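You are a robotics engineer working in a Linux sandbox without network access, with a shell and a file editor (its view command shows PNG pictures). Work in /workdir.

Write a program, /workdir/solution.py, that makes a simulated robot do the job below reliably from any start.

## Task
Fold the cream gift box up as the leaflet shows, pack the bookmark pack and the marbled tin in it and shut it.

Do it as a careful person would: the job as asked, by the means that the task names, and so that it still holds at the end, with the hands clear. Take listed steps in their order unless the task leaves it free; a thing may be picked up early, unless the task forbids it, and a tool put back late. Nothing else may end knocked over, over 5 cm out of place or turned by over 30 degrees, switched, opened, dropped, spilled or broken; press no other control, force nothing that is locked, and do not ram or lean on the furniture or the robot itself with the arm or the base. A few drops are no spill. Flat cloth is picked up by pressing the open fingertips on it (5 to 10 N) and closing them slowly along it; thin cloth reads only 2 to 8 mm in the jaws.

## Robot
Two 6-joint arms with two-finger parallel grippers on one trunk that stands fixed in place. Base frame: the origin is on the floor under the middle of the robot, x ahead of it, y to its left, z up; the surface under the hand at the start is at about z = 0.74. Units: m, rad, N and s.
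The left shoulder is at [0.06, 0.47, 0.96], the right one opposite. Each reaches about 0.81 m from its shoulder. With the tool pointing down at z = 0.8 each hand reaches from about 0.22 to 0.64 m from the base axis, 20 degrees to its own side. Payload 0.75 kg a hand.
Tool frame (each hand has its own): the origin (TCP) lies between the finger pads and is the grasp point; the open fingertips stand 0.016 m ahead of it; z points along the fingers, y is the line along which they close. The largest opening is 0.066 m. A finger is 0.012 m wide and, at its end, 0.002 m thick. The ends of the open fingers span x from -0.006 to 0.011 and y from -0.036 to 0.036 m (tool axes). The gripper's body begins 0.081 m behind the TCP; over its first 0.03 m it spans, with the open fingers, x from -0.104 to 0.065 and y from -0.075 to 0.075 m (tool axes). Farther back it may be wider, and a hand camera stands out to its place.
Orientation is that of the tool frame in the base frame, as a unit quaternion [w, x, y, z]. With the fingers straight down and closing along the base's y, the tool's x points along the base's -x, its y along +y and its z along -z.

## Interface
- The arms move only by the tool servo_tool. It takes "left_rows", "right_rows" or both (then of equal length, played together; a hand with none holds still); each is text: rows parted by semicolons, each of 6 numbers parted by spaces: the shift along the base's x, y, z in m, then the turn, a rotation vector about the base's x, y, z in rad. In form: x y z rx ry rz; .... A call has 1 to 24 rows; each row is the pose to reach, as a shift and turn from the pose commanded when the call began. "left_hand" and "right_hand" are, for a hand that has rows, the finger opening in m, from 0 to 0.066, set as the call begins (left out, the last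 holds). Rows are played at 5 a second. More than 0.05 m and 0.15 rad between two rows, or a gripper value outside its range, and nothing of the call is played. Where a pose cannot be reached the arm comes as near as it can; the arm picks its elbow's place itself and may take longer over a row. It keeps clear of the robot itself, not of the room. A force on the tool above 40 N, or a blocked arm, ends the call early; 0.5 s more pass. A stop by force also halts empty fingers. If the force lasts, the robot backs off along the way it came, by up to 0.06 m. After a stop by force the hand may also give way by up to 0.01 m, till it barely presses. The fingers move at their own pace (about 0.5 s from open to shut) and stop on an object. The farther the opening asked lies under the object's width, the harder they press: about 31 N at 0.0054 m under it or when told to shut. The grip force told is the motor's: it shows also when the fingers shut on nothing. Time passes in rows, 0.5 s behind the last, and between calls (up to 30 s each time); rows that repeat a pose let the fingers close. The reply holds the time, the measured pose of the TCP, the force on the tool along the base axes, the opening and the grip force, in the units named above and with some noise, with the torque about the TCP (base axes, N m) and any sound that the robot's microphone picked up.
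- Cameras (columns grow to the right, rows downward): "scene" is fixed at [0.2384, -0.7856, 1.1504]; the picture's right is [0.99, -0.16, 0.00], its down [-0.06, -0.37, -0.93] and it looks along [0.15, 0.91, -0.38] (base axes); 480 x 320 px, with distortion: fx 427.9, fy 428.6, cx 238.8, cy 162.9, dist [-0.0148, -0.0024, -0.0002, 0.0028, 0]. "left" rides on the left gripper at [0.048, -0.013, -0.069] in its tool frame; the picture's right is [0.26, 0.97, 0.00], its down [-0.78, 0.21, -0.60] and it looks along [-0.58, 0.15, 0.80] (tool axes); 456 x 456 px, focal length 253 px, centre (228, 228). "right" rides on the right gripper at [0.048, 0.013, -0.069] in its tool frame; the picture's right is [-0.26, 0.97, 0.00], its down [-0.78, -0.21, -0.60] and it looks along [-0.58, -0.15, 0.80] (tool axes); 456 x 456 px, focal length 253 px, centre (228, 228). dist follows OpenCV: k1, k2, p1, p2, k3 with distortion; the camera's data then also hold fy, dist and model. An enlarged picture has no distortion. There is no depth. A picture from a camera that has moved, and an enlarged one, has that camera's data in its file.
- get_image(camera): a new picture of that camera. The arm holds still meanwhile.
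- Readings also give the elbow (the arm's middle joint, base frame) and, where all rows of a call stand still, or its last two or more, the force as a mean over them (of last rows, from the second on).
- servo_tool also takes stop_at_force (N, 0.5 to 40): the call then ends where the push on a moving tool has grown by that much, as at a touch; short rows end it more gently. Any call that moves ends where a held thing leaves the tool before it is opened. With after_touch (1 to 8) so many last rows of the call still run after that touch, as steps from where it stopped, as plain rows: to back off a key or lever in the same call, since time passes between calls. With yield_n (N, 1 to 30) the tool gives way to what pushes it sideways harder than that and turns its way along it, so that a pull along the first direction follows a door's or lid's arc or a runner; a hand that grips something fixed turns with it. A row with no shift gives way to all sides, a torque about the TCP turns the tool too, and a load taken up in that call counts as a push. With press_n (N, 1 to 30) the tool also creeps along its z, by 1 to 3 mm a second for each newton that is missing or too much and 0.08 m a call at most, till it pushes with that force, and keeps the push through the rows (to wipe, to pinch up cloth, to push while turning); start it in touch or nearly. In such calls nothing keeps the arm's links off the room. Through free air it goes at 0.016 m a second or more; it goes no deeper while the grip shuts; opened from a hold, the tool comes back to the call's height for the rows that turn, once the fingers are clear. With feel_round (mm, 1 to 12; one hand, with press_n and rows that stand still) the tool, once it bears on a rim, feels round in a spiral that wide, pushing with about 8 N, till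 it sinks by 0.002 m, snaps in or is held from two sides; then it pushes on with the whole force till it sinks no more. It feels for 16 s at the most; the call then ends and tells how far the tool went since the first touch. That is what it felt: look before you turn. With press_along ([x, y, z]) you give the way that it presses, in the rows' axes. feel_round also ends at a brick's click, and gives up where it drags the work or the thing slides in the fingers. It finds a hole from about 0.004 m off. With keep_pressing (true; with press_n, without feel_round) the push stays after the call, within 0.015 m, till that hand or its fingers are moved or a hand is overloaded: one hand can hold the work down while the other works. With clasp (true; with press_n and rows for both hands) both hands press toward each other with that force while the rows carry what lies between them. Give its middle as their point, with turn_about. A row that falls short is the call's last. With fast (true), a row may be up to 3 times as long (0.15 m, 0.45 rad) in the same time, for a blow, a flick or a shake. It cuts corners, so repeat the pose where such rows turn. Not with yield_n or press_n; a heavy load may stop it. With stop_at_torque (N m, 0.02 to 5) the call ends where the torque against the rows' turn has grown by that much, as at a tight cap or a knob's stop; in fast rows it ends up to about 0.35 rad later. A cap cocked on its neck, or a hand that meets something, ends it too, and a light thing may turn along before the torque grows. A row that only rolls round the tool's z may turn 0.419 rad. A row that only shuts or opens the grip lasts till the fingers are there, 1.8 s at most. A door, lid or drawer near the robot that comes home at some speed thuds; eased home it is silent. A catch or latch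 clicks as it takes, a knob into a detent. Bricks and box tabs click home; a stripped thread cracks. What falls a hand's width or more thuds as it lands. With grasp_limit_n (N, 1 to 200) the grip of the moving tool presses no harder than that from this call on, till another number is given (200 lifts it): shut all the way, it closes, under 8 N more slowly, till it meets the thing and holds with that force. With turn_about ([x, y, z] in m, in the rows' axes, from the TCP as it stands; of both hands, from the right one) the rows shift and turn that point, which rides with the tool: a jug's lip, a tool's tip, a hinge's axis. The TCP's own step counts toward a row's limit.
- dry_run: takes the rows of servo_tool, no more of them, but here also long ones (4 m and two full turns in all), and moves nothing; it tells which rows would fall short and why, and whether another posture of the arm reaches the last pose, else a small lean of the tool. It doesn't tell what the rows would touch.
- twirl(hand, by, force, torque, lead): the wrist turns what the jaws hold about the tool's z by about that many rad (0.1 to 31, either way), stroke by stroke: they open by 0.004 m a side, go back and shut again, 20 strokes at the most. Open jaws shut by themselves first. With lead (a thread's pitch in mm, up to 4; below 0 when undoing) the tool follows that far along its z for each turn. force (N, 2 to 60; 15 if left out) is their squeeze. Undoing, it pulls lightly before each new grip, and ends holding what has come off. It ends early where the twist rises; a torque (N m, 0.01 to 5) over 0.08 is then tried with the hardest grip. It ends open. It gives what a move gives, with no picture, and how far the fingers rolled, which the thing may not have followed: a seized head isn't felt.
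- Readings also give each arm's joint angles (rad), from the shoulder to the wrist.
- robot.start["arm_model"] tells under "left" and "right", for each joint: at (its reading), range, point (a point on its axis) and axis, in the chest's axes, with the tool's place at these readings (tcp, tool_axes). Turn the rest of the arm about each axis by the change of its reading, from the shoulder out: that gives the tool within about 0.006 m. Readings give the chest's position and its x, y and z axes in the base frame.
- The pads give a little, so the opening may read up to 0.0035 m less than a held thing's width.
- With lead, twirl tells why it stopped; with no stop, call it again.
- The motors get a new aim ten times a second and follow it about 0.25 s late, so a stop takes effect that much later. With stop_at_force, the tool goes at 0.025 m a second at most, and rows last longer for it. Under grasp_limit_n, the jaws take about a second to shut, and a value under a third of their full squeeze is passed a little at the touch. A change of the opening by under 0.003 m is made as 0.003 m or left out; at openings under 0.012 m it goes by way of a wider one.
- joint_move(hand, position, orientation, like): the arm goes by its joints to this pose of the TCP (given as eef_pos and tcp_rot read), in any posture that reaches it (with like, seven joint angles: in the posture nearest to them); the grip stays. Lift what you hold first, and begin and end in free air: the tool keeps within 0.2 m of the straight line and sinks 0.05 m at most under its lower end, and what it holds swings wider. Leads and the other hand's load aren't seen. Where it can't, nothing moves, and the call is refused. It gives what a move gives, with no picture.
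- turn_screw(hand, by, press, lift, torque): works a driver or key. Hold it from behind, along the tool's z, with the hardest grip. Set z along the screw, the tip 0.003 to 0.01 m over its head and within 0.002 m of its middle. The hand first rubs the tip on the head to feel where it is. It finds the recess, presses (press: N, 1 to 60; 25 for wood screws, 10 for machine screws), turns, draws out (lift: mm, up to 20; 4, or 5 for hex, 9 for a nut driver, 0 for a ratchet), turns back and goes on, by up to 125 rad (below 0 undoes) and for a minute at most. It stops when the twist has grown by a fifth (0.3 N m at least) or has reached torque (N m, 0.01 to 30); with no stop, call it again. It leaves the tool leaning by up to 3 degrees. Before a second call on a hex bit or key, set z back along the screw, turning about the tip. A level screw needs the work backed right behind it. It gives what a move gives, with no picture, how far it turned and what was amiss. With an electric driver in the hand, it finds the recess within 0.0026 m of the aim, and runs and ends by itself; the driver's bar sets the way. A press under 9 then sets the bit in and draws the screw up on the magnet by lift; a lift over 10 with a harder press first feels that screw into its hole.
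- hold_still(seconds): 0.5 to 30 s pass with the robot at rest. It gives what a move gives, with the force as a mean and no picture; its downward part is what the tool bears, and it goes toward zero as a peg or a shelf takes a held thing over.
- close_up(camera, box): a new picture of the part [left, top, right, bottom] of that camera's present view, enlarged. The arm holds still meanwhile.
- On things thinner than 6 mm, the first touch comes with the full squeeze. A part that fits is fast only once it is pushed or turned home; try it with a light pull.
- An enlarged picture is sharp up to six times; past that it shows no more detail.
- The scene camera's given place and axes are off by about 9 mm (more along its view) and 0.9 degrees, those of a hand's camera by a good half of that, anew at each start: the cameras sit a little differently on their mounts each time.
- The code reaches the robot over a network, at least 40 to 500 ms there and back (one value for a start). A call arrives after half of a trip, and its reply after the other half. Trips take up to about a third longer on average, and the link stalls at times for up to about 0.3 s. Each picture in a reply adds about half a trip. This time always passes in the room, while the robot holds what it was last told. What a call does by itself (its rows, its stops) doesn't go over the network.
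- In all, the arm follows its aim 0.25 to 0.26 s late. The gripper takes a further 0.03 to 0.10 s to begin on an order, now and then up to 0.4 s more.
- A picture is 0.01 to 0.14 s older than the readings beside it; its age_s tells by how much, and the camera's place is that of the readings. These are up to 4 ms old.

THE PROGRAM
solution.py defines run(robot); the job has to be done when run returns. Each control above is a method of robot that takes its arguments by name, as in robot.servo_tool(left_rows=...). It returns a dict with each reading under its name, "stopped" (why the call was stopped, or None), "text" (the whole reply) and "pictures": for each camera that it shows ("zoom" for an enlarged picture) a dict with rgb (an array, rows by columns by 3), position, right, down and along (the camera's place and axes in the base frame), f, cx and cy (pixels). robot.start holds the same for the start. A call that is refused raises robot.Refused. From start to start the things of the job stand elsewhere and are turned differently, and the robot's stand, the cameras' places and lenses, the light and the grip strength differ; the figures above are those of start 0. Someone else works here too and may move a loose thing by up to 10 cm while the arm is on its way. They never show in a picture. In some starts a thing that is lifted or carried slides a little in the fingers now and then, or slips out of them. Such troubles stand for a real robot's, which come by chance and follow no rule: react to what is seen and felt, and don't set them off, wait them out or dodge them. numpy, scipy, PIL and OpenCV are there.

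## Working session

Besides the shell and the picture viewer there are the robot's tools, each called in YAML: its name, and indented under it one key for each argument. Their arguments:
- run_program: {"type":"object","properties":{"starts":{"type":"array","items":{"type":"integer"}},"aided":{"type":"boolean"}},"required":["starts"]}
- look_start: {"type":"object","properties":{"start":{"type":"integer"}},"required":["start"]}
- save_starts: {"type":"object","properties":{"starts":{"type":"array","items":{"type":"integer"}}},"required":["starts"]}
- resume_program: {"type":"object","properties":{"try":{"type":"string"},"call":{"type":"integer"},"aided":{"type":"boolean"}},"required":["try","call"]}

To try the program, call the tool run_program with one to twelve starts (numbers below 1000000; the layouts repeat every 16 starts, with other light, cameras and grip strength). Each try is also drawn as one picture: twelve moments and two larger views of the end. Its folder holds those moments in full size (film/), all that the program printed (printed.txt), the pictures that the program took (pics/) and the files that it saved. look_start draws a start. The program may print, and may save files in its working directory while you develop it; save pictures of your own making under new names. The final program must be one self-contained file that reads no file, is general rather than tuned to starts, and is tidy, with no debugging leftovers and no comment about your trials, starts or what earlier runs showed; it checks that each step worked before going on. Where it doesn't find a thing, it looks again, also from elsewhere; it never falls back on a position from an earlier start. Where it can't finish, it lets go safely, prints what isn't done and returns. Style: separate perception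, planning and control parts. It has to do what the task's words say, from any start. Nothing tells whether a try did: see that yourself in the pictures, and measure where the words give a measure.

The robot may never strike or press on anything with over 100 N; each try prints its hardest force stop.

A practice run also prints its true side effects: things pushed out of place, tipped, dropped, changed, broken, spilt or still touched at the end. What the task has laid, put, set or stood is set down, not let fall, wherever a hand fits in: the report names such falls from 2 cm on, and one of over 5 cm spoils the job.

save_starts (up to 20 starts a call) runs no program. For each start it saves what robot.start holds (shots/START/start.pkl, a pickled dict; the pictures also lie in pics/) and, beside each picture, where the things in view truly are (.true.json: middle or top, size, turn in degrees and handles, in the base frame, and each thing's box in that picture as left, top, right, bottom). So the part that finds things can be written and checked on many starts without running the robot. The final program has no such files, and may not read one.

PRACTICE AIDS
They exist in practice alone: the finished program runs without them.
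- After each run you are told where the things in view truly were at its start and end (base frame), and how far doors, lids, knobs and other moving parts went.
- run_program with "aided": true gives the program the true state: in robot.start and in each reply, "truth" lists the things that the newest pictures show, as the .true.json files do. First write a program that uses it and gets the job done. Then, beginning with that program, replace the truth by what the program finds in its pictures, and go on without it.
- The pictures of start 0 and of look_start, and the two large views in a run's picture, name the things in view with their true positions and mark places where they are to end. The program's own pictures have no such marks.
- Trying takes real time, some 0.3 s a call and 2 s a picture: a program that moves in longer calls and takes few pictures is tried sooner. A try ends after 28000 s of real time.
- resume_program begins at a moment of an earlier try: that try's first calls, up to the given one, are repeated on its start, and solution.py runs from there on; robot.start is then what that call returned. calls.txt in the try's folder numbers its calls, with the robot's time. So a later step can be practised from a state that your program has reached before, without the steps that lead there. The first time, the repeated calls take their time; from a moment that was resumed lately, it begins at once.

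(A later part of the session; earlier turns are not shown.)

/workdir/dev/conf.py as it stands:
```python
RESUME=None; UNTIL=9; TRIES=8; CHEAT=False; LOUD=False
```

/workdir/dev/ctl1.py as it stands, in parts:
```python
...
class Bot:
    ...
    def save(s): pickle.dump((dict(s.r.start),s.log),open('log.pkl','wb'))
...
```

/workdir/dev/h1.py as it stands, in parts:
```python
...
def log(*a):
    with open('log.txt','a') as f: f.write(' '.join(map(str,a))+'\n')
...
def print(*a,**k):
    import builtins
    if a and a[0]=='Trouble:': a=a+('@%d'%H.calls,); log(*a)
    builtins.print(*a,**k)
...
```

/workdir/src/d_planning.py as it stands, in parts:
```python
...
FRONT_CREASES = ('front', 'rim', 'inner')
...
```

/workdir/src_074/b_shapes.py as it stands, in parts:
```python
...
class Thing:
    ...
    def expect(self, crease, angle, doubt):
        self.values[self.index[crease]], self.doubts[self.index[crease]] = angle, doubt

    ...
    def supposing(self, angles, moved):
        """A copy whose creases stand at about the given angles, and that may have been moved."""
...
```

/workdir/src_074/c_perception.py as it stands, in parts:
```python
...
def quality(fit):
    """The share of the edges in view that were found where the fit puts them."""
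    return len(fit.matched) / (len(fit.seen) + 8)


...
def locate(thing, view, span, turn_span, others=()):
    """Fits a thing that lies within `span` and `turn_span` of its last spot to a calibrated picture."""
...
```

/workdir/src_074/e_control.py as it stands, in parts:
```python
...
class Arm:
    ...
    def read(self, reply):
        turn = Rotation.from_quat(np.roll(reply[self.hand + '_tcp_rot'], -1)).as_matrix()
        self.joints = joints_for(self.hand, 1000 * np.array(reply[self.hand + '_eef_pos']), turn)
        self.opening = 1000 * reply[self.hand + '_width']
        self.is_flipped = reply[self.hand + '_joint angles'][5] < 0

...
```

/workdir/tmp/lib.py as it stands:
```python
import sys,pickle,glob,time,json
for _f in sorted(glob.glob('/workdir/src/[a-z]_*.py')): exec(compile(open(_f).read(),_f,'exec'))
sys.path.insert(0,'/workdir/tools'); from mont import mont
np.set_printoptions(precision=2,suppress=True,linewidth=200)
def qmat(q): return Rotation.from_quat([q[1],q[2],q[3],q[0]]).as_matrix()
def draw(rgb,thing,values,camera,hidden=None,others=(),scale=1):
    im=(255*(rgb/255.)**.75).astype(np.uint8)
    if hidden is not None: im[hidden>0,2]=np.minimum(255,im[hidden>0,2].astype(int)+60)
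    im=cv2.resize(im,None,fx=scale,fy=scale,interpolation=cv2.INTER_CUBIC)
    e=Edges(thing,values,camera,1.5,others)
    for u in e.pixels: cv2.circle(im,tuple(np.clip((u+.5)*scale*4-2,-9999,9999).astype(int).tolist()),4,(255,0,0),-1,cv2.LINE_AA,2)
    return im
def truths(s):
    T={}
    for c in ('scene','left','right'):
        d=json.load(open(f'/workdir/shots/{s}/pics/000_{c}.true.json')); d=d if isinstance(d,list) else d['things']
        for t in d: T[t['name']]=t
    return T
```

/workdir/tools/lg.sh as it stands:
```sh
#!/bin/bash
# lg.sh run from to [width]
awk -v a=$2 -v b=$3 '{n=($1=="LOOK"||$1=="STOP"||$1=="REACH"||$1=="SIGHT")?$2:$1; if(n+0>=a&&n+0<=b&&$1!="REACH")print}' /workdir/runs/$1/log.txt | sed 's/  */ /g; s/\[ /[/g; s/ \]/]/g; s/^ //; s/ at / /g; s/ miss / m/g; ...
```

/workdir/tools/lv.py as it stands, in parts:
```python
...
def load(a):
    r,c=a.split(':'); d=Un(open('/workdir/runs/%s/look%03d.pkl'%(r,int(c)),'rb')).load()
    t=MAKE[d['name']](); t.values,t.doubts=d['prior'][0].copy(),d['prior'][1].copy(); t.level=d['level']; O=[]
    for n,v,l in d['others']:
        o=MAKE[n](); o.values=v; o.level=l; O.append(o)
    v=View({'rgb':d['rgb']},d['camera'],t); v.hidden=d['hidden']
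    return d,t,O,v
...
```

```bash
cd /workdir; cat tools/lv.py; python3 tools/lv.py 075_start90:309 075_start90:373 075_start90:376
```

```text
# lv.py run:call ... -> tmp/lv.png ; red = fit
exec(open('/workdir/tmp/lib.py').read())
class Un(pickle.Unpickler):
    def persistent_load(s,n): return globals()[n]
MAKE={'box':make_box,'bookmark pack':make_pack,'tin':make_tin}
def load(a):
    r,c=a.split(':'); d=Un(open('/workdir/runs/%s/look%03d.pkl'%(r,int(c)),'rb')).load()
    t=MAKE[d['name']](); t.values,t.doubts=d['prior'][0].copy(),d['prior'][1].copy(); t.level=d['level']; O=[]
    for n,v,l in d['others']:
        o=MAKE[n](); o.values=v; o.level=l; O.append(o)
    v=View({'rgb':d['rgb']},d['camera'],t); v.hidden=d['hidden']
    return d,t,O,v
if __name__=='__main__':
    ims=[]
    for a in sys.argv[1:]:
        d,t,O,v=load(a); f=d['fit']
        im=draw(d['rgb'],t,f.values,f.camera,d['hidden'],O); cv2.putText(im,'%s q%.2f'%(a[-12:],quality(f)),(4,16),0,.55,(255,255,0),2); ims.append(im)
    while len(ims)%min(3,len(ims)): ims.append(ims[0]*0)
    n=min(3,len(ims)); from PIL import Image
    Image.fromarray(np.vstack([np.hstack(ims[i:i+n]) for i in range(0,len(ims),n)])).save('/workdir/tmp/lv.png')
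```

View /workdir/tmp/lv.png

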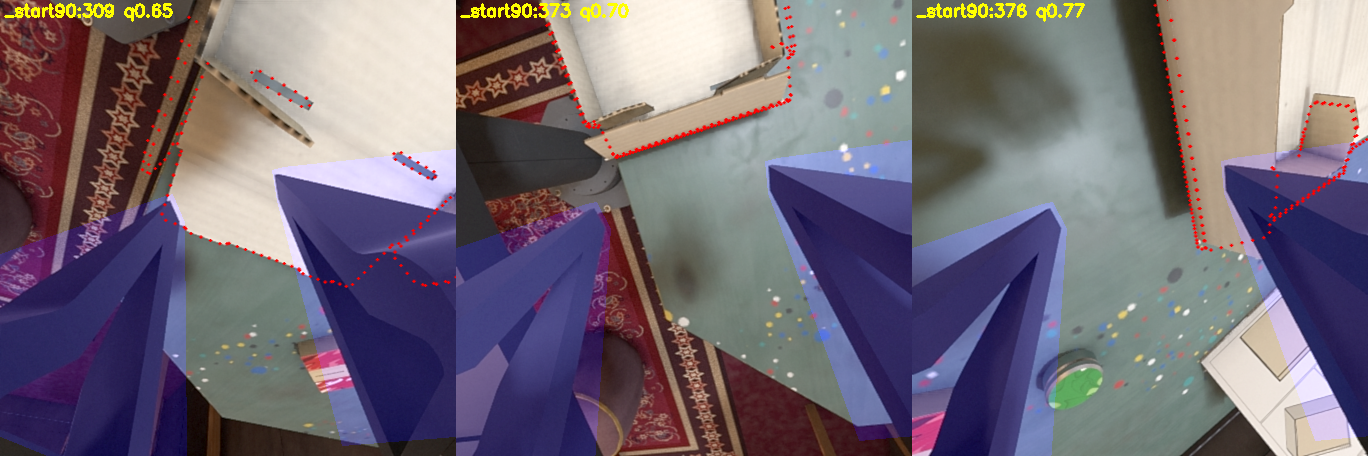

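```bash
cd /workdir; cat src/b_shapes.py | sed -n 60,212p; grep -n "FRONT_STATES\|LID_STATES\|^EARS\|def ear_aim" -A6 src/d_planning.py | head -70
```

```text
def band(half_width, near, far):
    return mirrored((half_width, near), (half_width, far))


Crease = namedtuple('Crease', 'parent point outward')


def box_pieces():
    """The blank's creases and slabs, as it lies flat."""
    creases = {'front': Crease('base', (0, -HALF_DEPTH), (0, -1)),
               'rim': Crease('front', (0, -113.7), (0, -1)),
               'inner': Crease('rim', (0, -120.4), (0, -1)),
               'back': Crease('base', (0, HALF_DEPTH), (0, 1)),
               'lid': Crease('back', (0, 113.6), (0, 1)),
               'flap': Crease('lid', (0, 236.5), (0, 1))}
    slabs = [Slab('base', band(HALF_WIDTH, -HALF_DEPTH, HALF_DEPTH), creases=range(4)),
             Slab('front', band(HALF_WIDTH, -65.5, -114.5), creases=(1, 3)),
             Slab('rim', band(88, -112.6, -121.5), creases=(1, 3)),
             Slab('inner', mirrored((88, -119.6), (85, -164.3)), creases=(3,)),
             Slab('back', band(HALF_WIDTH, 65.5, 113.6), creases=(1, 3)),
             Slab('lid', band(88, 112.5, 237), looks=('card', 'print', 'card')),
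             Slab('flap', mirrored((82, 235.5), (70.5, 275.7)), creases=(3,))]
    for side, sign in (('near', -1), ('far', 1)):
        flip = lambda *corners: [(sign * x, y) for x, y in corners]
        wall, wing = side + ' side', side + ' wing'
        front_ear, back_ear = side + ' front ear', side + ' back ear'
        creases.update({wall: Crease('base', (sign * HALF_WIDTH, 0), (sign, 0)),
                        front_ear: Crease(wall, (0, -EAR_CREASE), (0, -1)),
                        back_ear: Crease(wall, (0, EAR_CREASE), (0, 1)),
                        wing: Crease('lid', (sign * WING_CREASE, 185), (sign, 0))})
        slabs += [
            Slab(wall, flip((90.4, -63.2), (138.7, -63.2), (138.7, 63.2), (90.4, 63.2)), creases=(0, 2, 3)),
            Slab(front_ear, flip((94, -62), (136.4, -62), (136.4, -103), (125.5, -122.2), (94, -122.2)),
                 creases=(0,)),
            Slab(back_ear, flip((94, 62), (136.4, 62), (136.4, 98), (126, 116.7), (94, 116.7)), creases=(0,)),
            Slab(wing, flip((87, 231), (87, 120.5), (94, 120.5), (110, 133), (126, 165), (126, 217)),
                 creases=(0,)),
            Slab('inner', flip((32, -163), (67, -163), (65, -167.4), (34, -167.4))),
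            Slab('base', flip((32, -61.7), (68.5, -61.7), (68.5, -57), (32, -57)), CARD, CARD + .1,
                 ('table',) * 3)]
    return creases, slabs


class Thing:
    """Slabs joined by creases. `values` holds the spot and then each crease's angle;
    `doubts` holds how far each of them may be off. It lies `level` above the table."""

    turn_limit = 180  # beyond which a turn looks like a smaller one
    least_quality = .55  # of a fit to a picture

    def __init__(self, name, slabs, creases=()):
        self.name, self.slabs, self.creases, self.level = name, slabs, dict(creases), 0.
        self.index = {crease: 3 + k for k, crease in enumerate(self.creases)}
        self.is_red = any(slab.codes[0, 1] > 1.3 for slab in slabs)
        self.values = np.zeros(3 + len(self.creases))
        self.doubts = np.r_[100., 100., 100., np.full(len(self.creases), .1)]

    @property
    def spot(self):
        return self.values[:3].copy()

    def __getitem__(self, crease):
        return self.values[self.index[crease]]

    def expect(self, crease, angle, doubt):
        self.values[self.index[crease]], self.doubts[self.index[crease]] = angle, doubt

    def expect_between(self, crease, least, most):
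        self.expect(crease, (least + most) / 2, (most - least) / 4)

    def unsettle(self, creases, doubt):
        for crease in creases:
            self.expect(crease, self[crease], max(doubt, self.doubts[self.index[crease]]))

    def supposing(self, angles, moved):
        """A copy whose creases stand at about the given angles, and that may have been moved."""
        other = copy.copy(self)
        other.values, other.doubts = self.values.copy(), self.doubts.copy()
        other.doubts[:3] += 100 * moved
        for crease, angle in angles.items():
            other.expect(crease, angle, 5)
        return other

    def is_sure_of(self, crease):
        return self.doubts[self.index[crease]] < 4

    def doubtful_parts(self):
        """The parts that hang on a crease whose angle is hardly known."""
        parts = []
        for name, crease in self.creases.items():
            if crease.parent in parts or self.doubts[self.index[name]] > 6:
                parts.append(name)
        return parts

    def frames(self, values=None):
        """Axes and origin of each slab."""
        values = self.values if values is None else values
        axes, origin = frame_of(values[:3])
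        parts = {'base': (axes, origin + self.level * UP)}
        for (name, crease), angle in zip(self.creases.items(), values[3:]):
            axes, origin = parts[crease.parent]
            x, y = crease.outward
            turn = about(0, y * angle * DEG) if y else about(1, -x * angle * DEG)
            pivot = np.array([*crease.point, CARD / 2])
            parts[name] = axes @ turn, origin + axes @ (pivot - turn @ pivot)
        return [parts[slab.part] for slab in self.slabs]

    def corners(self):
        """The slabs' corners in the thing's own frame."""
        frames = self.frames(np.r_[0, 0, 0, self.values[3:]])
        return np.vstack([slab.corners @ axes.T + origin - TABLE * UP
                          for slab, (axes, origin) in zip(self.slabs, frames)])

    def edge_points(self, values=None):
        return np.vstack([slab.points @ axes.T + origin
                          for slab, (axes, origin) in zip(self.slabs, self.frames(values))])

    def distances(self, points):
        """At least how far the points are from the thing."""
        return np.min([np.max((points - origin) @ axes @ slab.normals.T - slab.levels, -1)
                       for slab, (axes, origin) in zip(self.slabs, self.frames())], 0)

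    @property
    def radius(self):
        return np.linalg.norm(self.corners(), axis=1).max()


class Item(Thing):
    """A rigid thing to pack. Its width lies along its x."""

    def __init__(self, name, width, length, height, slabs):
        super().__init__(name, slabs)
        self.width, self.length, self.height = width, length, height
        self.is_round = width == length
        self.turn_limit, self.least_quality = (0, .45) if self.is_round else (90, .55)


def make_box():
    creases, slabs = box_pieces()
    return Thing('box', slabs, creases)


def make_pack():
    return Item('bookmark pack', 42, 100, 18,
                [Slab('base', band(21, -50, 50), 0, 18, ('red', 'shaded', 'shaded')),
                 Slab('base', band(21, -15, 15), 18, 18.1, ('band',) * 3)])


def make_tin():
    green_top = [23 * heading(angle) for angle in range(0, 360, 10)]
    return Item('tin', 51, 51, 20, [Slab('base', green_top, 19.9, 20, ('green',) * 3)])


27:EARS = {'near back ear': Ear('left', -1, 1, -1, (0, 0)), 'far back ear': Ear('left', 1, 1, -1, (0, 15)),
28-        'near front ear': Ear('right', -1, -1, 1, (0, 0)), 'far front ear': Ear('right', 1, -1, 1, (-8, -20))}
29-
30-# Where and how one hand holds the box down while the other works.
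31-Hold = namedtuple('Hold', 'hand point turn opening')
32-HOLD_FRONT_WALL = Hold('right', (0, -104, 5), hand_turn((-1, 0), (0, -42)), 60)
33-HOLD_BACK_WALL = Hold('left', (0, 106, 5), hand_turn((1, 0), (0, 40)), 60)
--
70:def ear_aim(ear, angle, height=30., outward=0., force=0.):
71-    """The fingers stand astride an ear that is turned in by `angle`."""
72-    along = np.array([-ear.x * sind(angle), ear.y * cosd(angle)])
73-    ahead = np.array([-ear.x * cosd(max(angle, 0)), -ear.y * sind(max(angle, 0))])
74-    point = np.array([ear.x * (HALF_WIDTH + outward), ear.y * EAR_CREASE]) + 42 * along
75-    return aim([*point, height], hand_turn(ear.closing * ahead, along * (along @ ear.lean)),
76-               push=[*(force * ahead), 0])
--
97:FRONT_STATES = ((0, 8, 0), (15, 12, 2), (30, 15, 3), (45, 18, 5), (48, 30, 15), (50, 42, 30), (50, 53, 54), LOCKED)
98-
99-# (y, z) and push of the shut fingertips as they get under the inner wall's edge and lift it.
100-SCOOP = (((-180, 2), (0, 0)), ((-168, 2), (0, 0)), ((-162.5, 2), (2, -1.5)), ((-161, 6), (4, 1)),
101-         ((-158.5, 13), (4, 1)), ((-155.5, 22), (4, 1)), ((-151.5, 31), (4, 1)))
102-# The way of the leading finger as it raises the front wall, folds the inner wall over the rim,
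103-# and takes it down inside. The fingers open little by little, since they outrun the arm.
--
158:LID_STATES = ((36, 0, 48), (42, 22, 50), (48, 45, 55), (75, 65, 70), (88, 78, 92), (88, 91, 90))
159-
160-LEANING = 86  # the back wall, once the wings have hooked behind its ears
161-# The slope of the lid and the angle of its flap while the flap is tucked in behind the front wall.
162-TUCK_IN = ([(151, 87), (152, 95), (153, 100)], [(157, 101), (161, 101), (164, 100)], [(167, 98), (170, 95)])
163-LOW_LID = 159  # the slope from which on the flap reaches the rim
164-BEFORE_FLAP, BEFORE_RIM = midline_aim((-110, 120), -45), midline_aim((-95, 62), -40)
```

```bash
cd /workdir; grep -n "^LOOK\|^Trouble\|^STEP\|^==" runs/075_start90/printed.txt | awk -F' ' '{ if ($2+0>=373 || $1 !~ /LOOK/) print }' | cut -c1-260 | tail -42; grep -n "def viewpoints" -A32 src/d_planning.py
```

```text
9:Trouble: stopped in row 2 (right hand): the force on the tool passed its limit at 40 N (the readings are from after the stop); the commanded pose is now the measured one @360
10:Trouble: the tabs have not clicked home @406
11:Trouble: the tabs have not clicked home @450
12:Trouble: the tabs have not clicked home @494
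13:Trouble: the tabs have not clicked home @538
14:Trouble: the box cannot be made out @562
15:Trouble: the box cannot be made out @584
16:Trouble: the box cannot be made out @606
472:def viewpoints(hand, target, distances, count, floor, ground, other_arm, near=None, slant=0.):
473-    """Aims from which a hand's camera sees `target`, above its fingers in the picture: first one
474-    at about that `slant` and close to the aim `near`, then ones that differ most."""
475-    sights, slants = np.tile(SIGHTS, (len(distances), 1, 1)), np.tile(SLANTS[:, 0], len(distances))
476-    ranges = np.repeat(distances, len(SIGHTS))
477-    eyes, turns = target - ranges[:, None] * sights[..., 2], sights @ about(1, 20 * DEG)
478-    tcps = eyes - turns @ CAMERA_PLACE
479-    joints = joints_for(hand, tcps, turns)
480-    balls, radii = tcps[:, None] + HAND_BALLS[:, :3] @ np.swapaxes(turns, 1, 2), HAND_BALLS[:, 3]
481-    x, y, z = np.moveaxis(balls, -1, 0)
482-    side = np.sign(SHOULDER[hand][1])
483-    aside = ground.clearance(balls) - 15 if ground else np.minimum(600 - x, max(330, side * target[1] + 120) - side * y)
484-    centres, sizes = other_arm
485-    apart = np.min(np.linalg.norm(balls[:, :, None] - centres, axis=3) - sizes, 2)
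486-    off_body = np.maximum(x - BODY_FRONT, z - BODY_TOP)
487-    room = np.min([z - floor, off_body - 20, aside, apart - 45, side * y + 190], 0) - radii
488-    usable = (room.min(1) > 0) & np.all((joints > LOWEST_JOINTS + [0, 0, .4, .9, .25, .3])
489-                                        & (joints < HIGHEST_JOINTS - [0, .05, 0, .9, .05, .3]), 1)
490-    if not usable.any():
491-        raise Trouble('the %s hand has no view of the work' % hand)
492-    along = np.clip(np.einsum('nkd,nd->nk', centres - eyes[:, None], sights[..., 2]), 0, ranges[:, None])
493-    beside = np.linalg.norm(eyes[:, None] + along[..., None] * sights[:, None, :, 2] - centres, axis=2) - sizes
494-    costs = (abs(slants - slant) * (1 + 2 * (slants < slant)) + .1 * abs(ranges - distances[0])
495-             + excess(50 - beside.min(1)) + 1e6 * ~usable)
496-    weights = [3, 2, 2, 1.2, 1.5, .6]
497-    usual = joints * [1, 1, 1, 1, 1, 0] if near is None else joints_for(hand, near.tcp, near.turn)
498-    chosen = [np.argmin(costs + 15 * np.linalg.norm((joints - usual) * weights, axis=1))]
499-    gaps = np.where(costs < costs.min() + 45, np.inf, -1)
500-    while len(chosen) < count:
501-        gaps = np.minimum(gaps, np.linalg.norm((joints - joints[chosen[-1]]) * weights, axis=1))
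502-        chosen.append(gaps.argmax())
503-    return [aim_of_tool(tcps[k], turns[k]) for k in chosen[:1] + sorted(chosen[1:], key=lambda k: joints[k, 5])]
504-
```

```bash
cd /workdir; cat dev/h1.py | head -120; cat tools/res.sh
```

```text
# ---------------- dev harness
import pickle,os,time,traceback,json
exec(open('/workdir/dev/conf.py').read())
NAMES={'front':'front wall','rim':'wall top','inner':'inner wall','back':'back wall','lid':'lid','flap':'lid flap'}
for _a,_b in (('near','left'),('far','right')):
    NAMES.update({_a+' side':_b+' side',_a+' front ear':_b+' front ear',_a+' back ear':_b+' back ear',_a+' wing':_b+' lid wing'})
SHORT={k:''.join(w[0] for w in k.split()) if ' ' in k else k[:2] for k in NAMES}
class H: pass
H.truth={}; H.nr=0; H.calls=0; H.time=0; H.looks=0; H.fresh=set()
def log(*a):
    with open('log.txt','a') as f: f.write(' '.join(map(str,a))+'\n')
def say(*a): print(*a); log(*a)
def note(r):
    if r.get('truth'): H.fresh=set()
    for t in r.get('truth',[]):
        n=t['name'].replace('cream gift box','').strip() or 'box'; H.truth[n]=t; H.fresh.add(n)
    H.time=r.get('time',H.time)
def true_angles(): return {k:H.truth[n]['now'] for k,n in NAMES.items() if n in H.truth}
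def true_spot():
    T=H.truth; loc={'left side':(-91.5,0),'right side':(91.5,0),'front wall':(0,-66.6),'back wall':(0,66.6)}
    ns=[n for n in loc if n in H.fresh]
    if len(ns)<2: return np.full(3,np.nan)
    A=np.array([loc[n] for n in ns]); B=1000*np.array([T[n]['pivot'][:2] for n in ns]); a=A-A.mean(0);bb=B-B.mean(0)
    y=np.arctan2((a[:,0]*bb[:,1]-a[:,1]*bb[:,0]).sum(),(a*bb).sum()); return np.r_[B.mean(0)-about(2,y)[:2,:2]@A.mean(0),y/DEG]
def angles_text(): return ' '.join('%s=%.0f'%(SHORT[k],v) for k,v in true_angles().items() if abs(v)>1.5 and NAMES[k] in H.fresh)
class Pk(pickle.Pickler):
    def persistent_id(s,o):
        if o is H.robot: return 'robot'
        if isinstance(o,type) and globals().get(o.__name__) is o: return o.__name__
class Un(pickle.Unpickler):
    def persistent_load(s,n): return H.robot if n=='robot' else globals()[n]
def dump(o,p):
    with open(p,'wb') as f: Pk(f).dump(o)
_call=Motion.call
def call(self,c,**k):
    H.calls+=1; r=_call(self,c,**k); note(r)
    if c=='servo_tool':
        hs=[h for h in HANDS if h+'_rows' in k]; sp=H.job.box.spot; A=frame_of(sp)[0]
        extra=[l for l in r['text'].split('\n') if 'heard' in l or 'out of reach' in l]
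        log('  %d t%.0f'%(H.calls,H.time),*['%s n%d at %s miss %s w%.1f F%s g%.0f'%(h[0].upper(),k[h+'_rows'].count(';')+1,to_local(sp,self.arms[h].pose.tip),(self.arms[h].pose.tip-H.goals[h].tip)@A,self.arms[h].opening,np.round(np.array(r[h+'_ft_force'])@A),r[h+'_finger_force']) for h in hs],'|',angles_text(),*extra)
        if r['stopped']: (log if 'left the tool' in r['stopped'] else say)('STOP',H.calls,r['stopped'][11:200].replace('the commanded pose is now the measured one','').replace('the force on the tool passed its limit at',''))
        elif any('reach' in l for l in extra): H.nr+=1; (say if H.nr<3 else log)('REACH',H.calls,extra[-1][:5],extra[-1][62:130])
    return r
Motion.call=call
_play=Motion._play
def play(self,steps,*a): H.goals=steps[-1]; return _play(self,steps,*a)
Motion._play=play
_shoot=Watch.shoot
def shoot(self,hand): H.shot=_shoot(self,hand); return H.shot
Watch.shoot=shoot
_adopt=Watch._adopt
def adopt(self,thing,fit): H.fits.append(fit); return _adopt(self,thing,fit)
Watch._adopt=adopt; H.fits=[]
_look=Watch.look
def look(self,hand,thing,searches=(NEAR,),load=None,guesses=({},)):
    prior=(thing.values.copy(),thing.doubts.copy()); H.fits=[]; eye=pickle.loads(pickle.dumps((self.arms[hand].eye.errors,self.arms[hand].eye.bias)))
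    t0=time.process_time(); ok=_look(self,hand,thing,searches,load,guesses); H.looks+=1; f=H.fits[-1]; v=self.view(H.shot)
    dump(dict(rgb=H.shot.picture['rgb'],camera=v.camera,hidden=v.hidden,name=thing.name,prior=prior,fit=f,ok=ok,searches=searches,guesses=guesses,level=thing.level,others=[(o.name,o.values.copy(),o.level) for o in self.others(thing)],truth=true_angles(),fresh=[k for k in NAMES if NAMES[k] in H.fresh],spot=true_spot()),'look%03d.pkl'%H.calls)
    s='LOOK %d %s %s ok=%d q=%.2f n=%d tries=%d cpu%.1f spot %s d%s bias %s'%(H.calls,hand[0],thing.name,ok,quality(f),len(f.seen),len(H.fits),time.process_time()-t0,f.values[:3],f.values[:3]-prior[0][:3],self.arms[hand].eye.bias)
    bad=not ok
    if thing.creases:
        e=f.values[:3]-true_spot(); e[2]=wrapped(e[2]); s+=' err %s'%e
        for k,a in true_angles().items():
            i=thing.index[k]
            if NAMES[k] in H.fresh and (abs(a)>1.5 or abs(f.values[i])>1.5):
                s+=' %s=%.0f/%.0f~%.0f'%(SHORT[k],f.values[i],a,f.doubts[i]); bad|=abs(f.values[i]-a)>max(7,3*f.doubts[i]) and k not in('rim','inner')
            if CHEAT and NAMES[k] in H.fresh: thing.expect(k,a,2 if a>3 else .5)
    else:
        t=H.truth.get(thing.name) or H.truth.get('marbled tin'); s+=' true %s %.0f'%(1000*np.array(t['centre']),t['yaw']) if t else ''
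    (say if bad and LOUD else log)(s); return ok
Watch.look=look
_sight=Watch.sight_blank
def sight(self,shot):
    ok=_sight(self,shot); log('SIGHT',H.calls,shot.hand[0],ok,self.box.spot,true_spot()); return ok
Watch.sight_blank=sight
_take=Job.take
def print(*a,**k):
    import builtins
    if a and a[0]=='Trouble:': a=a+('@%d'%H.calls,); log(*a)
    builtins.print(*a,**k)
def run(robot):
    np.set_printoptions(precision=1,suppress=True,linewidth=250); H.robot=robot; first=0
    if RESUME:
        first=int(str(RESUME[1]).strip('f'))
        with open('/workdir/runs/%s/ck%02d%s.pkl'%(RESUME[0],first,'f'*('f' in str(RESUME[1]))),'rb') as f: job,H.calls,H.truth=Un(f).load()
        for t,n in zip([job.box]+job.watch.items,(make_box(),make_pack(),make_tin())): t.slabs=n.slabs; t.is_red=n.is_red
        exec(globals().get('PATCH',''))
    else: note(robot.start); job=Job(robot)
    H.job=job; steps=job.steps()
    if globals().get('EXP'):
        try: exec(open('/workdir/dev/'+EXP).read(),globals())
        except Exception: say(traceback.format_exc()[-700:])
        return
    try:
        for k,(name,step) in enumerate(steps):
            if k<first or k>=UNTIL: continue
            dump((job,H.calls,H.truth),'ck%02d.pkl'%k); log('== STEP',k,name,'call',H.calls); c0=H.calls
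            ok=job.take(step,TRIES)
            if not ok: job.take(job.recover); dump((job,H.calls,H.truth),'ck%02df.pkl'%k); log('== STEP',str(k)+'f','failed call',H.calls); raise Trouble('')
            say('%d %s @%d-%d t%.0f'%(k,name.split()[-1],c0,H.calls,H.time),job.box.spot,angles_text())
        dump((job,H.calls,H.truth),'ck%02d.pkl'%min(UNTIL,len(steps)))
        if UNTIL>=len(steps): job.recover()
    except Trouble as e: say('FAILED',k,name,'@',H.calls,e,angles_text())
    except Exception: say(traceback.format_exc()[-900:])
#!/bin/bash
# res.sh run step [UNTIL] [TRIES] [CHEAT] -> writes conf, prints call number
n=$(grep "== STEP $2 " /workdir/runs/$1/log.txt | tail -1 | awk '{print $NF}')
echo "RESUME=('$1','$2'); UNTIL=${3:-13}; TRIES=${4:-1}; CHEAT=${5:-True}; LOUD=False" > /workdir/dev/conf.py; echo "try $1 call $n"
```

```bash
cd /workdir; grep "^LOOK" runs/075_start90/log.txt | awk '$2>=373' | sed -E 's/cpu[0-9.]+ //; s/spot .*err \[[^]]*\]//' | cut -c1-200; tools/lg.sh 075_start90 538 560 200 | grep -v LOOK | cut -c1-200; 
echo; python3 - <<'E'
import glob,re
for f in sorted(glob.glob('/workdir/runs/07[0-35]_*/log.txt')):
    L=open(f).read().split('\n')
    i=[k for k,l in enumerate(L) if l.startswith('== STEP 7 ')]
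    if not i: continue
    for l in L[i[0]:]:
        if l.startswith('LOOK'):
            print(f.split('/')[3],re.findall(r'(?:ns|fs|nfe|ffe)=\S+',l)); break
E
```

```text
LOOK 373 r box ok=1 q=0.70 n=172 tries=2  fr=48/48~1 ri=49/49~3 in=54/10~4 ns=75/86~2 nfe=86/92~2 nbe=90/89~4 fs=85/84~4 ffe=86/83~2
LOOK 376 r box ok=1 q=0.77 n=113 tries=1  fr=48/48~1 ri=48/49~3 in=54/10~4 ns=75/86~2 nfe=86/92~2 nbe=90/89~4 fs=85/84~2 ffe=86/83~2 fbe=86/87~3
LOOK 413 r box ok=1 q=0.58 n=273 tries=1  fr=97/47~1 ri=86/38~4 in=104/6~4 ns=77/86~2 nfe=86/92~1 nbe=90/89~4 fs=89/80~2 ffe=86/83~1
LOOK 416 r box ok=0 q=0.01 n=94 tries=1  fr=97/47~2 ri=86/38~4 in=104/6~4 ns=77/86~2 nfe=86/92~2 nbe=90/89~4 fs=89/80~2 ffe=86/83~2
LOOK 419 r box ok=1 q=0.68 n=224 tries=1  fr=95/47~1 ri=86/38~2 in=104/6~3 ns=78/86~2 nfe=86/92~1 nbe=90/89~4 fs=89/80~1 ffe=86/83~1
LOOK 457 r box ok=1 q=0.62 n=261 tries=1  fr=97/47~1 ri=86/39~4 in=104/6~4 ns=78/86~2 nfe=86/92~1 nbe=90/89~4 fs=89/79~2 ffe=85/83~1
LOOK 460 r box ok=0 q=0.03 n=98 tries=1  fr=97/47~2 ri=86/39~4 in=104/6~4 ns=78/86~2 nfe=86/92~2 nbe=90/89~4 fs=89/79~2 ffe=85/83~2
LOOK 463 r box ok=1 q=0.67 n=230 tries=1  fr=95/47~1 ri=86/39~2 in=104/6~3 ns=78/86~2 nfe=86/92~1 nbe=90/89~4 fs=89/79~1 ffe=86/83~1
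LOOK 501 r box ok=1 q=0.66 n=233 tries=1  fr=46/47~2 ri=48/33~3 in=53/6~3 ns=78/86~2 nfe=86/92~2 nbe=90/89~2 fs=89/79~2 ffe=86/83~2
LOOK 504 r box ok=0 q=0.41 n=118 tries=1  fr=50/47~2 ri=48/33~3 in=53/6~3 ns=78/86~2 nfe=86/92~2 nbe=90/89~2 fs=90/79~2 ffe=86/83~2 fbe=87/86~3
LOOK 507 r box ok=1 q=0.68 n=211 tries=1  fr=45/47~1 ri=44/33~2 in=54/6~3 ns=77/86~2 nfe=86/92~2 nbe=90/89~2 fs=89/79~1 ffe=86/83~2
LOOK 545 r box ok=1 q=0.71 n=199 tries=1  fr=47/47~2 ri=48/30~3 in=55/7~4 ns=76/86~2 nfe=86/92~2 nbe=90/89~4 fs=90/79~2 ffe=86/83~2
LOOK 550 l box ok=0 q=0.25 n=186 tries=1  fr=47/47~2 ri=47/30~3 in=53/7~3 ns=76/86~2 nfe=86/92~2 nbe=90/89~4 fs=90/79~2 ffe=86/83~2 fbe=85/86~2
LOOK 553 l box ok=0 q=0.29 n=263 tries=2  fr=48/47~2 ri=49/30~3 in=55/7~3 ns=76/86~2 nfe=86/92~2 nbe=90/89~4 fs=90/79~1 ffe=86/83~2 fbe=87/86~3
LOOK 556 l box ok=0 q=0.36 n=447 tries=3  in=54/7~3 ns=77/86~2 nfe=86/92~2 nbe=87/89~2 fs=89/79~1 ffe=86/83~2 fbe=85/86~2
LOOK 559 l box ok=0 q=0.42 n=432 tries=3  fr=48/47~2 ri=49/30~3 in=56/7~3 ns=77/86~2 nbe=89/89~1 fs=89/79~2 ffe=85/83~2 fbe=85/86~1
LOOK 562 l box ok=0 q=0.22 n=462 tries=3  fr=48/47~2 ri=49/30~3 in=55/7~4 ns=75/86~1 nfe=86/92~2 nbe=90/89~4 ffe=86/83~2 fbe=86/86~4
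LOOK 567 r box ok=1 q=0.63 n=216 tries=1  fr=47/47~3 ri=51/30~3 in=54/7~4 ns=76/86~2 nfe=86/92~2 nbe=90/89~3 fs=90/79~2 ffe=86/83~2
LOOK 572 l box ok=0 q=0.22 n=177 tries=1  fr=47/47~2 ri=52/30~3 in=54/7~3 ns=76/86~2 nfe=86/92~2 nbe=90/89~3 fs=90/79~1 ffe=86/83~2 fbe=85/86~2
LOOK 575 l box ok=0 q=0.39 n=296 tries=2  fr=47/47~2 ri=52/30~3 in=54/7~4 ns=76/86~2 nfe=86/92~2 nbe=90/89~1 fs=90/79~2 ffe=86/83~2 fbe=84/86~1
LOOK 578 l box ok=0 q=0.37 n=452 tries=3  in=52/7~3 ns=76/86~2 nfe=86/92~2 nbe=89/89~2 fs=90/79~1 ffe=86/83~2 fbe=85/86~3
LOOK 581 l box ok=0 q=0.43 n=403 tries=3  fr=48/47~3 ri=53/30~3 in=57/7~3 ns=76/86~2 nbe=89/89~1 fs=89/79~2 ffe=86/83~2 fbe=85/86~1
LOOK 584 l box ok=0 q=0.22 n=456 tries=3  fr=47/47~3 ri=52/30~3 in=54/7~4 ns=75/86~1 nfe=86/92~2 nbe=90/89~3 ffe=86/83~2 fbe=86/86~4
LOOK 589 r box ok=1 q=0.64 n=217 tries=1  fr=48/47~3 ri=51/30~3 in=54/7~5 ns=75/86~2 nfe=86/92~2 nbe=91/89~3 fs=90/79~2 ffe=86/83~2
LOOK 594 l box ok=0 q=0.24 n=178 tries=1  fr=48/47~2 ri=51/30~3 in=55/7~3 ns=75/86~2 nfe=86/92~2 nbe=91/89~3 fs=90/79~2 ffe=86/83~2 fbe=84/86~2
LOOK 597 l box ok=0 q=0.36 n=294 tries=2  fr=48/47~2 ri=51/30~3 in=55/7~4 ns=76/86~2 nfe=86/92~2 nbe=91/89~1 fs=90/79~1 ffe=86/83~2 fbe=84/86~1
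LOOK 600 l box ok=0 q=0.33 n=448 tries=3  in=52/7~3 ns=76/86~2 nfe=86/92~2 nbe=90/89~2 fs=90/79~1 ffe=86/83~2 fbe=86/86~3
LOOK 603 l box ok=0 q=0.44 n=413 tries=3  fr=49/47~2 ri=52/30~3 in=57/7~4 ns=76/86~2 nbe=89/89~1 fs=89/79~2 ffe=85/83~2 fbe=85/86~1
LOOK 606 l box ok=0 q=0.22 n=453 tries=3  fr=48/47~3 ri=51/30~3 in=54/7~4 ns=75/86~1 nfe=86/92~2 nbe=91/89~3 ffe=86/83~2 fbe=86/86~4
538 t942 L n4 [-1.9 103.5 89.9] m[-1.9 -2.5 -0.7] w59.5 F[1. -1. -7.] g0 | fr=50 ri=30 in=7 ns=86 nfe=92 nbe=89 fs=79 ffe=83 fbe=86
539 t945 L n10 [-92.1 220.3 223.3] m[-1.6 -4.2 1.3] w65.6 F[7. -5. -1.] g0 | fr=47 ri=30 in=7 ns=86 nfe=92 nbe=89 fs=79 ffe=83 fbe=86
540 t946 L n3 [-92. 221. 199.6] m[-1.6 -3.5 -0.4] w65.6 F[-0. -0. 3.] g0 | fr=47 ri=30 in=7 ns=86 nfe=92 nbe=89 fs=79 ffe=83 fbe=86
541 t948 R n6 [-75.2 -317.2 222.5] m[4.4 -1.8 0.5] w65.9 F[6. 3. 1.] g0 | ri=30 in=7 ns=86 nfe=92 nbe=89 fs=79 fbe=86
542 t949 R n3 [-75.6 -317.9 198.7] m[4. -2.5 -1.3] w65.9 F[1. 0. 3.] g0 | ri=30 in=7 ns=86 nfe=92 nbe=89 fs=79 fbe=86
543 t951 R n7 [2.4 -86.8 231.] m[2.1 -3.1 -0.6] w65.9 F[-9. -8. -4.] g0 | fr=47 ri=30 in=7 ns=86 nfe=92 nbe=89 fs=79 ffe=83
544 t953 R n3 [3.3 -85.7 209.8] m[3. -2. 0.2] w65.9 F[0. -0. 3.] g0 | fr=47 ri=30 in=7 ns=86 nfe=92 nbe=89 fs=79 ffe=83
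546 t968 R n7 [-59.8 -333.4 224.4] m[4.3 -1.6 2.4] w65.9 F[7. 5. 0.] g0 | ri=30 in=7 ns=86 nfe=92 nbe=89 fs=79 fbe=86
547 t969 R n3 [-60. -334.8 198.7] m[4.1 -3. -1.3] w65.9 F[1. -0. 4.] g0 | ri=30 in=7 ns=86 nfe=92 nbe=89 fs=79 fbe=86
548 t970 L n5 [-5. 12.4 96.3] m[-5. -2.6 0.7] w65.6 F[-6. 6. 2.] g0 | fr=47 ri=30 in=7 ns=86 nfe=92 nbe=89 fs=79 ffe=83 fbe=86
549 t972 L n3 [-3. 10.3 75.] m[-3. -4.7 1.4] w65.6 F[1. -0. 3.] g0 | fr=47 ri=30 in=7 ns=86 nfe=92 nbe=89 fs=79 ffe=83 fbe=86
551 t975 L n8 [-15.5 6.3 204.5] m[-1.8 -3.5 -2.] w65.6 F[3. -2. -5.] g0 | fr=47 ri=30 in=7 ns=86 nfe=92 nbe=89 fs=79 ffe=83 fbe=86
552 t976 L n3 [-16. 7. 184.8] m[-2.3 -2.8 0.2] w65.6 F[1. -0. 4.] g0 | fr=47 ri=30 in=7 ns=86 nfe=92 nbe=89 fs=79 ffe=83 fbe=86
554 t982 L n16 [-21. 156. 217.2] m[-1.5 -3. 1.4] w65.6 F[8. -3. -1.] g0 | ri=30 in=7 ns=86 nfe=92 nbe=89 fs=79 fbe=86
555 t984 L n3 [-21.1 157.3 192.8] m[-1.6 -1.7 -1.1] w65.6 F[0. 1. 5.] g0 | in=7 ns=86 nfe=92 nbe=89 fs=79 ffe=83 fbe=86
557 t991 L n7 [89.5 81.2 167.6] m[0.3 -1.3 0.3] w65.6 F[-9. 3. 1.] g0 | fr=47 ri=30 in=7 ns=86 nbe=89 fs=79 ffe=83 fbe=86
558 t992 L n3 [88.7 81.6 146.6] m[-0.5 -0.9 1.3] w65.6 F[-1. 1. 3.] g0 | fr=47 ri=30 in=7 ns=86 nbe=89 fs=79 ffe=83 fbe=86
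560 t1001 L n21 [-138.3 80.6 212.6] m[-0.4 -0.3 0.8] w65.6 F[2. -8. -2.] g0 | fr=47 ri=30 in=7 ns=86 nfe=92 nbe=89 ffe=83 fbe=86

070_start49 ['ns=85/84~1', 'nfe=84/83~1', 'fs=84/83~1', 'ffe=85/81~2']
070_start51 ['ns=87/85~1', 'nfe=84/82~1', 'fs=87/85~1', 'ffe=84/82~1']
070_start52 ['ns=84/83~1', 'nfe=86/84~1', 'fs=87/86~1', 'ffe=84/84~1']
070_start55 ['ns=83/83~1', 'nfe=85/84~1', 'fs=83/82~1', 'ffe=86/82~2']
070_start56 ['ns=83/84~1', 'nfe=86/85~1', 'fs=87/86~1', 'ffe=84/83~1']
070_start59 ['ns=87/87~1', 'nfe=85/84~1', 'fs=84/83~1', 'ffe=84/83~1']
073_start61 ['ns=84/83~1', 'nfe=85/82~2', 'fs=82/80~1', 'ffe=84/83~1']
073_start66 ['ns=82/82~1', 'nfe=85/85~1', 'fs=81/80~1', 'ffe=83/83~1']
073_start67 ['ns=84/84~1', 'nfe=85/83~1', 'fs=86/86~1', 'ffe=86/81~2']
073_start68 ['ns=87/85~1', 'nfe=87/79~1', 'fs=85/84~1', 'ffe=86/85~1']
073_start70 ['ns=84/83~1', 'nfe=86/84~1', 'fs=85/84~1', 'ffe=84/83~1']
073_start71 ['ns=82/82~1', 'nfe=85/85~1', 'fs=87/86~1', 'ffe=86/79~2']
073_start72 ['ns=86/85~1', 'nfe=86/85~1', 'fs=83/82~1', 'ffe=84/83~1']
073_start74 ['ns=86/86~1', 'nfe=86/83~1', 'fs=83/82~1', 'ffe=84/83~1']
073_start76 ['ns=84/84~1', 'nfe=86/85~1', 'fs=87/86~1', 'ffe=85/84~1']
073_start77 ['ns=87/86~1', 'nfe=85/82~2', 'fs=86/84~1', 'ffe=84/83~1']
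073_start78 ['ns=84/83~1', 'nfe=86/85~1', 'fs=83/81~1', 'ffe=84/83~1']
073_start79 ['ns=85/83~1', 'nfe=86/84~1', 'fs=85/84~1', 'ffe=83/82~1']
075_start51 ['ns=86/84~1', 'nfe=85/82~2', 'fs=86/84~1', 'ffe=84/82~1']
075_start61 ['ns=82/82~1', 'nfe=85/84~1', 'fs=83/82~1', 'ffe=85/84~1']
075_start69 ['ns=85/84~1', 'nfe=87/85~1', 'fs=84/83~1', 'ffe=83/83~1']
075_start85 ['ns=87/85~1', 'nfe=85/84~1', 'fs=86/85~1', 'ffe=84/84~1']
075_start89 ['ns=85/84~1', 'nfe=86/85~1', 'fs=84/82~1', 'ffe=83/82~1']
075_start90 ['ns=75/73~1', 'nfe=86/92~1', 'fs=85/84~1', 'ffe=84/83~1']
```

```bash
cd /workdir; cat tmp/lib.py | head -40; cat > tmp/fg.py <<'E'
exec(open('/workdir/tools/lv.py').read().split("if __name__")[0])
from PIL import Image
ims=[]
for a in sys.argv[1:]:
    d,t,O,v=load(a); tr=d['truth']
    print(a,[round(tr[k]) for k in FRONT_CREASES])
    for g in list(d['guesses'])+[{k:tr[k] for k in FRONT_CREASES}]:
        f=locate(t.supposing(g,False),v,15,6,O)
        print('  ',[round(x) for x in g.values()],'->',[round(f.values[t.index[k]]) for k in FRONT_CREASES],'q%.2f'%quality(f),len(f.matched),len(f.seen),{k:(int((f.matched==k).sum()),int((f.seen==k).sum())) for k in FRONT_CREASES})
    ims.append(draw(d['rgb'],t,f.values,f.camera,d['hidden'],O))
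Image.fromarray(np.hstack(ims)).save('/workdir/tmp/lv.png')
E
python3 tmp/fg.py 075_start90:413 075_start90:545
```

```text
import sys,pickle,glob,time,json
for _f in sorted(glob.glob('/workdir/src/[a-z]_*.py')): exec(compile(open(_f).read(),_f,'exec'))
sys.path.insert(0,'/workdir/tools'); from mont import mont
np.set_printoptions(precision=2,suppress=True,linewidth=200)
def qmat(q): return Rotation.from_quat([q[1],q[2],q[3],q[0]]).as_matrix()
def draw(rgb,thing,values,camera,hidden=None,others=(),scale=1):
    im=(255*(rgb/255.)**.75).astype(np.uint8)
    if hidden is not None: im[hidden>0,2]=np.minimum(255,im[hidden>0,2].astype(int)+60)
    im=cv2.resize(im,None,fx=scale,fy=scale,interpolation=cv2.INTER_CUBIC)
    e=Edges(thing,values,camera,1.5,others)
    for u in e.pixels: cv2.circle(im,tuple(np.clip((u+.5)*scale*4-2,-9999,9999).astype(int).tolist()),4,(255,0,0),-1,cv2.LINE_AA,2)
    return im
def truths(s):
    T={}
    for c in ('scene','left','right'):
        d=json.load(open(f'/workdir/shots/{s}/pics/000_{c}.true.json')); d=d if isinstance(d,list) else d['things']
        for t in d: T[t['name']]=t
    return T
075_start90:413 [47, 38, 6]
   [0, 8, 0] -> [0, 8, 0] q0.31 86 269 {'front': (1, 10), 'rim': (0, 1), 'inner': (0, 35)}
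   [15, 12, 2] -> [15, 12, 2] q0.29 87 292 {'front': (2, 11), 'rim': (0, 1), 'inner': (0, 58)}
   [30, 15, 3] -> [30, 15, 3] q0.29 88 292 {'front': (2, 13), 'rim': (0, 1), 'inner': (0, 57)}
   [45, 18, 5] -> [45, 18, 5] q0.31 90 284 {'front': (2, 13), 'rim': (0, 0), 'inner': (0, 49)}
   [48, 30, 15] -> [48, 30, 15] q0.30 92 300 {'front': (2, 14), 'rim': (0, 1), 'inner': (0, 64)}
   [50, 42, 30] -> [53, 44, 31] q0.32 94 290 {'front': (9, 10), 'rim': (0, 22), 'inner': (27, 81)}
   [50, 53, 54] -> [50, 53, 54] q0.18 42 231 {'front': (0, 25), 'rim': (0, 47), 'inner': (2, 36)}
   [90, 80, 98] -> [97, 86, 104] q0.58 162 273 {'front': (48, 48), 'rim': (25, 27), 'inner': (30, 31)}
   [47, 38, 6] -> [47, 38, 6] q0.25 93 365 {'front': (2, 14), 'rim': (0, 43), 'inner': (2, 87)}
075_start90:545 [47, 30, 7]
   [0, 8, 0] -> [0, 8, 0] q0.18 46 243 {'front': (2, 14), 'rim': (0, 1), 'inner': (0, 36)}
   [15, 12, 2] -> [16, 13, 3] q0.25 65 256 {'front': (2, 15), 'rim': (0, 1), 'inner': (4, 59)}
   [30, 15, 3] -> [31, 15, 3] q0.25 65 248 {'front': (4, 15), 'rim': (0, 0), 'inner': (1, 54)}
   [45, 18, 5] -> [46, 19, 6] q0.18 48 256 {'front': (3, 15), 'rim': (0, 0), 'inner': (2, 48)}
   [48, 30, 15] -> [50, 29, 15] q0.43 127 287 {'front': (0, 16), 'rim': (38, 39), 'inner': (31, 50)}
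   [50, 42, 30] -> [52, 42, 31] q0.40 119 290 {'front': (25, 37), 'rim': (24, 24), 'inner': (25, 87)}
   [50, 53, 54] -> [47, 48, 55] q0.71 148 199 {'front': (25, 25), 'rim': (49, 49), 'inner': (27, 38)}
   [90, 80, 98] -> [101, 88, 106] q0.49 139 273 {'front': (23, 26), 'rim': (24, 27), 'inner': (37, 43)}
   [47, 30, 7] -> [51, 33, 8] q0.46 148 317 {'front': (0, 16), 'rim': (18, 27), 'inner': (70, 99)}
```

View /workdir/tmp/lv.png

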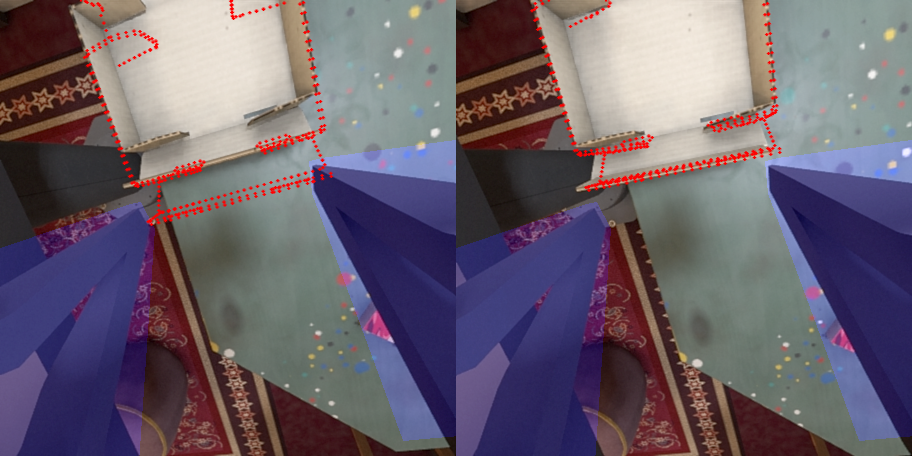

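```bash
cd /workdir; cat > tmp/fg2.py <<'E'
exec(open('/workdir/tools/lv.py').read().split("if __name__")[0])
for a in sys.argv[1:]:
    d,t,O,v=load(a); tr=d['truth']
    print(a,[round(tr[k]) for k in FRONT_CREASES],'true spot',d['spot'],'prior',t.spot)
    for k in ('near side','far side'): t.expect(k,84,4)
    for g in [dict(zip(FRONT_CREASES,s)) for s in ((30,15,3),(45,18,5),(48,30,15),(48,42,8),(50,42,30),(50,53,54),(90,80,98))]:
        f=locate(t.supposing(g,True),v,130,45,O)
        print('  ',[round(x) for x in g.values()],'->',[round(f.values[t.index[k]]) for k in FRONT_CREASES],'q%.2f'%quality(f),len(f.matched),len(f.seen),f.values[:3]-d['spot'])
E
python3 tmp/fg2.py 075_start90:373 075_start90:413 075_start90:419 075_start90:545; sed -n 1,69p src/d_planning.py | grep -n "def parked" -A8; grep -n "SIGHTS\|SLANTS" src/*.py | head; grep -n "def parked" -A8 src/*.py
```

```text
075_start90:373 [48, 49, 10] true spot [427.5   18.5    2.18] prior [421.55 -31.27   1.86]
   [30, 15, 3] -> [32, 16, 4] q0.33 71 206 [-6.88 36.41  0.35]
   [45, 18, 5] -> [47, 19, 6] q0.33 78 230 [-8.82 11.65  0.77]
   [48, 30, 15] -> [46, 29, 13] q0.58 164 273 [-6.46 -1.15  0.06]
   [48, 42, 8] -> [50, 41, 18] q0.75 218 281 [-6.68 -1.88  0.11]
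   [50, 42, 30] -> [50, 35, 26] q0.78 211 264 [-6.51 -1.62  0.11]
   [50, 53, 54] -> [46, 49, 54] q0.77 141 174 [-6.11  0.93  0.2 ]
   [90, 80, 98] -> [85, 80, 98] q0.67 135 195 [ -5.82 -28.78   0.14]
075_start90:413 [47, 38, 6] true spot [421.25  47.5    0.91] prior [429.35  18.96   2.43]
   [30, 15, 3] -> [29, 16, 4] q0.31 71 220 [-5.46 42.06  0.52]
   [45, 18, 5] -> [45, 20, 7] q0.35 85 234 [-5.   18.41  0.38]
   [48, 30, 15] -> [50, 27, 13] q0.65 186 279 [-6.24 -0.71  0.17]
   [48, 42, 8] -> [48, 39, 4] q0.69 203 288 [-5.67 -0.82  0.12]
   [50, 42, 30] -> [49, 42, 31] q0.59 153 252 [-5.29 -1.18  0.09]
   [50, 53, 54] -> [46, 46, 54] q0.71 163 222 [-5.08  0.7   0.16]
   [90, 80, 98] -> [97, 86, 104] q0.58 165 275 [ -4.13 -32.59   0.1 ]
075_start90:419 [47, 38, 6] true spot [421.25  47.5    0.91] prior [422.11  15.57   0.99]
   [30, 15, 3] -> [31, 16, 4] q0.23 40 165 [-6.11 35.54 -0.04]
   [45, 18, 5] -> [49, 19, 6] q0.30 67 212 [-9.06  6.85  4.29]
   [48, 30, 15] -> [49, 30, 15] q0.67 174 251 [-6.65 -1.22 -0.02]
   [48, 42, 8] -> [48, 34, 11] q0.72 224 301 [-6.67 -1.01 -0.01]
   [50, 42, 30] -> [48, 34, 29] q0.64 153 230 [-4.47 -0.98  0.03]
   [50, 53, 54] -> [49, 53, 54] q0.47 76 155 [-6.05 -1.06  0.03]
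   [90, 80, 98] -> [99, 87, 105] q0.57 138 234 [ -4.61 -25.71   0.05]
075_start90:545 [47, 30, 7] true spot [410.5   68.75  -3.09] prior [415.9   43.73  -1.15]
   [30, 15, 3] -> [32, 17, 5] q0.33 76 221 [-3.71 31.03  0.24]
   [45, 18, 5] -> [53, 21, 8] q0.70 170 235 [-6.73 -0.81  0.18]
   [48, 30, 15] -> [46, 28, 13] q0.64 171 261 [-5.72 -1.15  0.32]
   [48, 42, 8] -> [48, 43, 10] q0.43 140 320 [-4.76 -8.82  0.26]
   [50, 42, 30] -> [49, 42, 31] q0.36 107 292 [-5.4  -9.2   0.16]
   [50, 53, 54] -> [46, 49, 55] q0.72 153 205 [-4.73 -8.47  0.14]
   [90, 80, 98] -> [90, 80, 98] q0.35 85 233 [ -6.56 -40.81   0.18]
src/d_planning.py:467:SLANTS = np.array([row for row in grid(range(0, 61, 12), range(0, 360, 30), range(0, 360, 30)) if row[0] or not row[1]])
src/d_planning.py:468:SIGHTS = np.array([hand_turn(heading(roll), slant * heading(way)) for slant, way, roll in SLANTS])
src/d_planning.py:475:    sights, slants = np.tile(SIGHTS, (len(distances), 1, 1)), np.tile(SLANTS[:, 0], len(distances))
src/d_planning.py:476:    ranges = np.repeat(distances, len(SIGHTS))
src/d_planning.py:506:def parked(hand):
src/d_planning.py-507-    return aim((330, 270 * np.sign(SHOULDER[hand][1]), TABLE + 200), hand_turn((0, 1)))
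src/d_planning.py-508-
src/d_planning.py-509-
```

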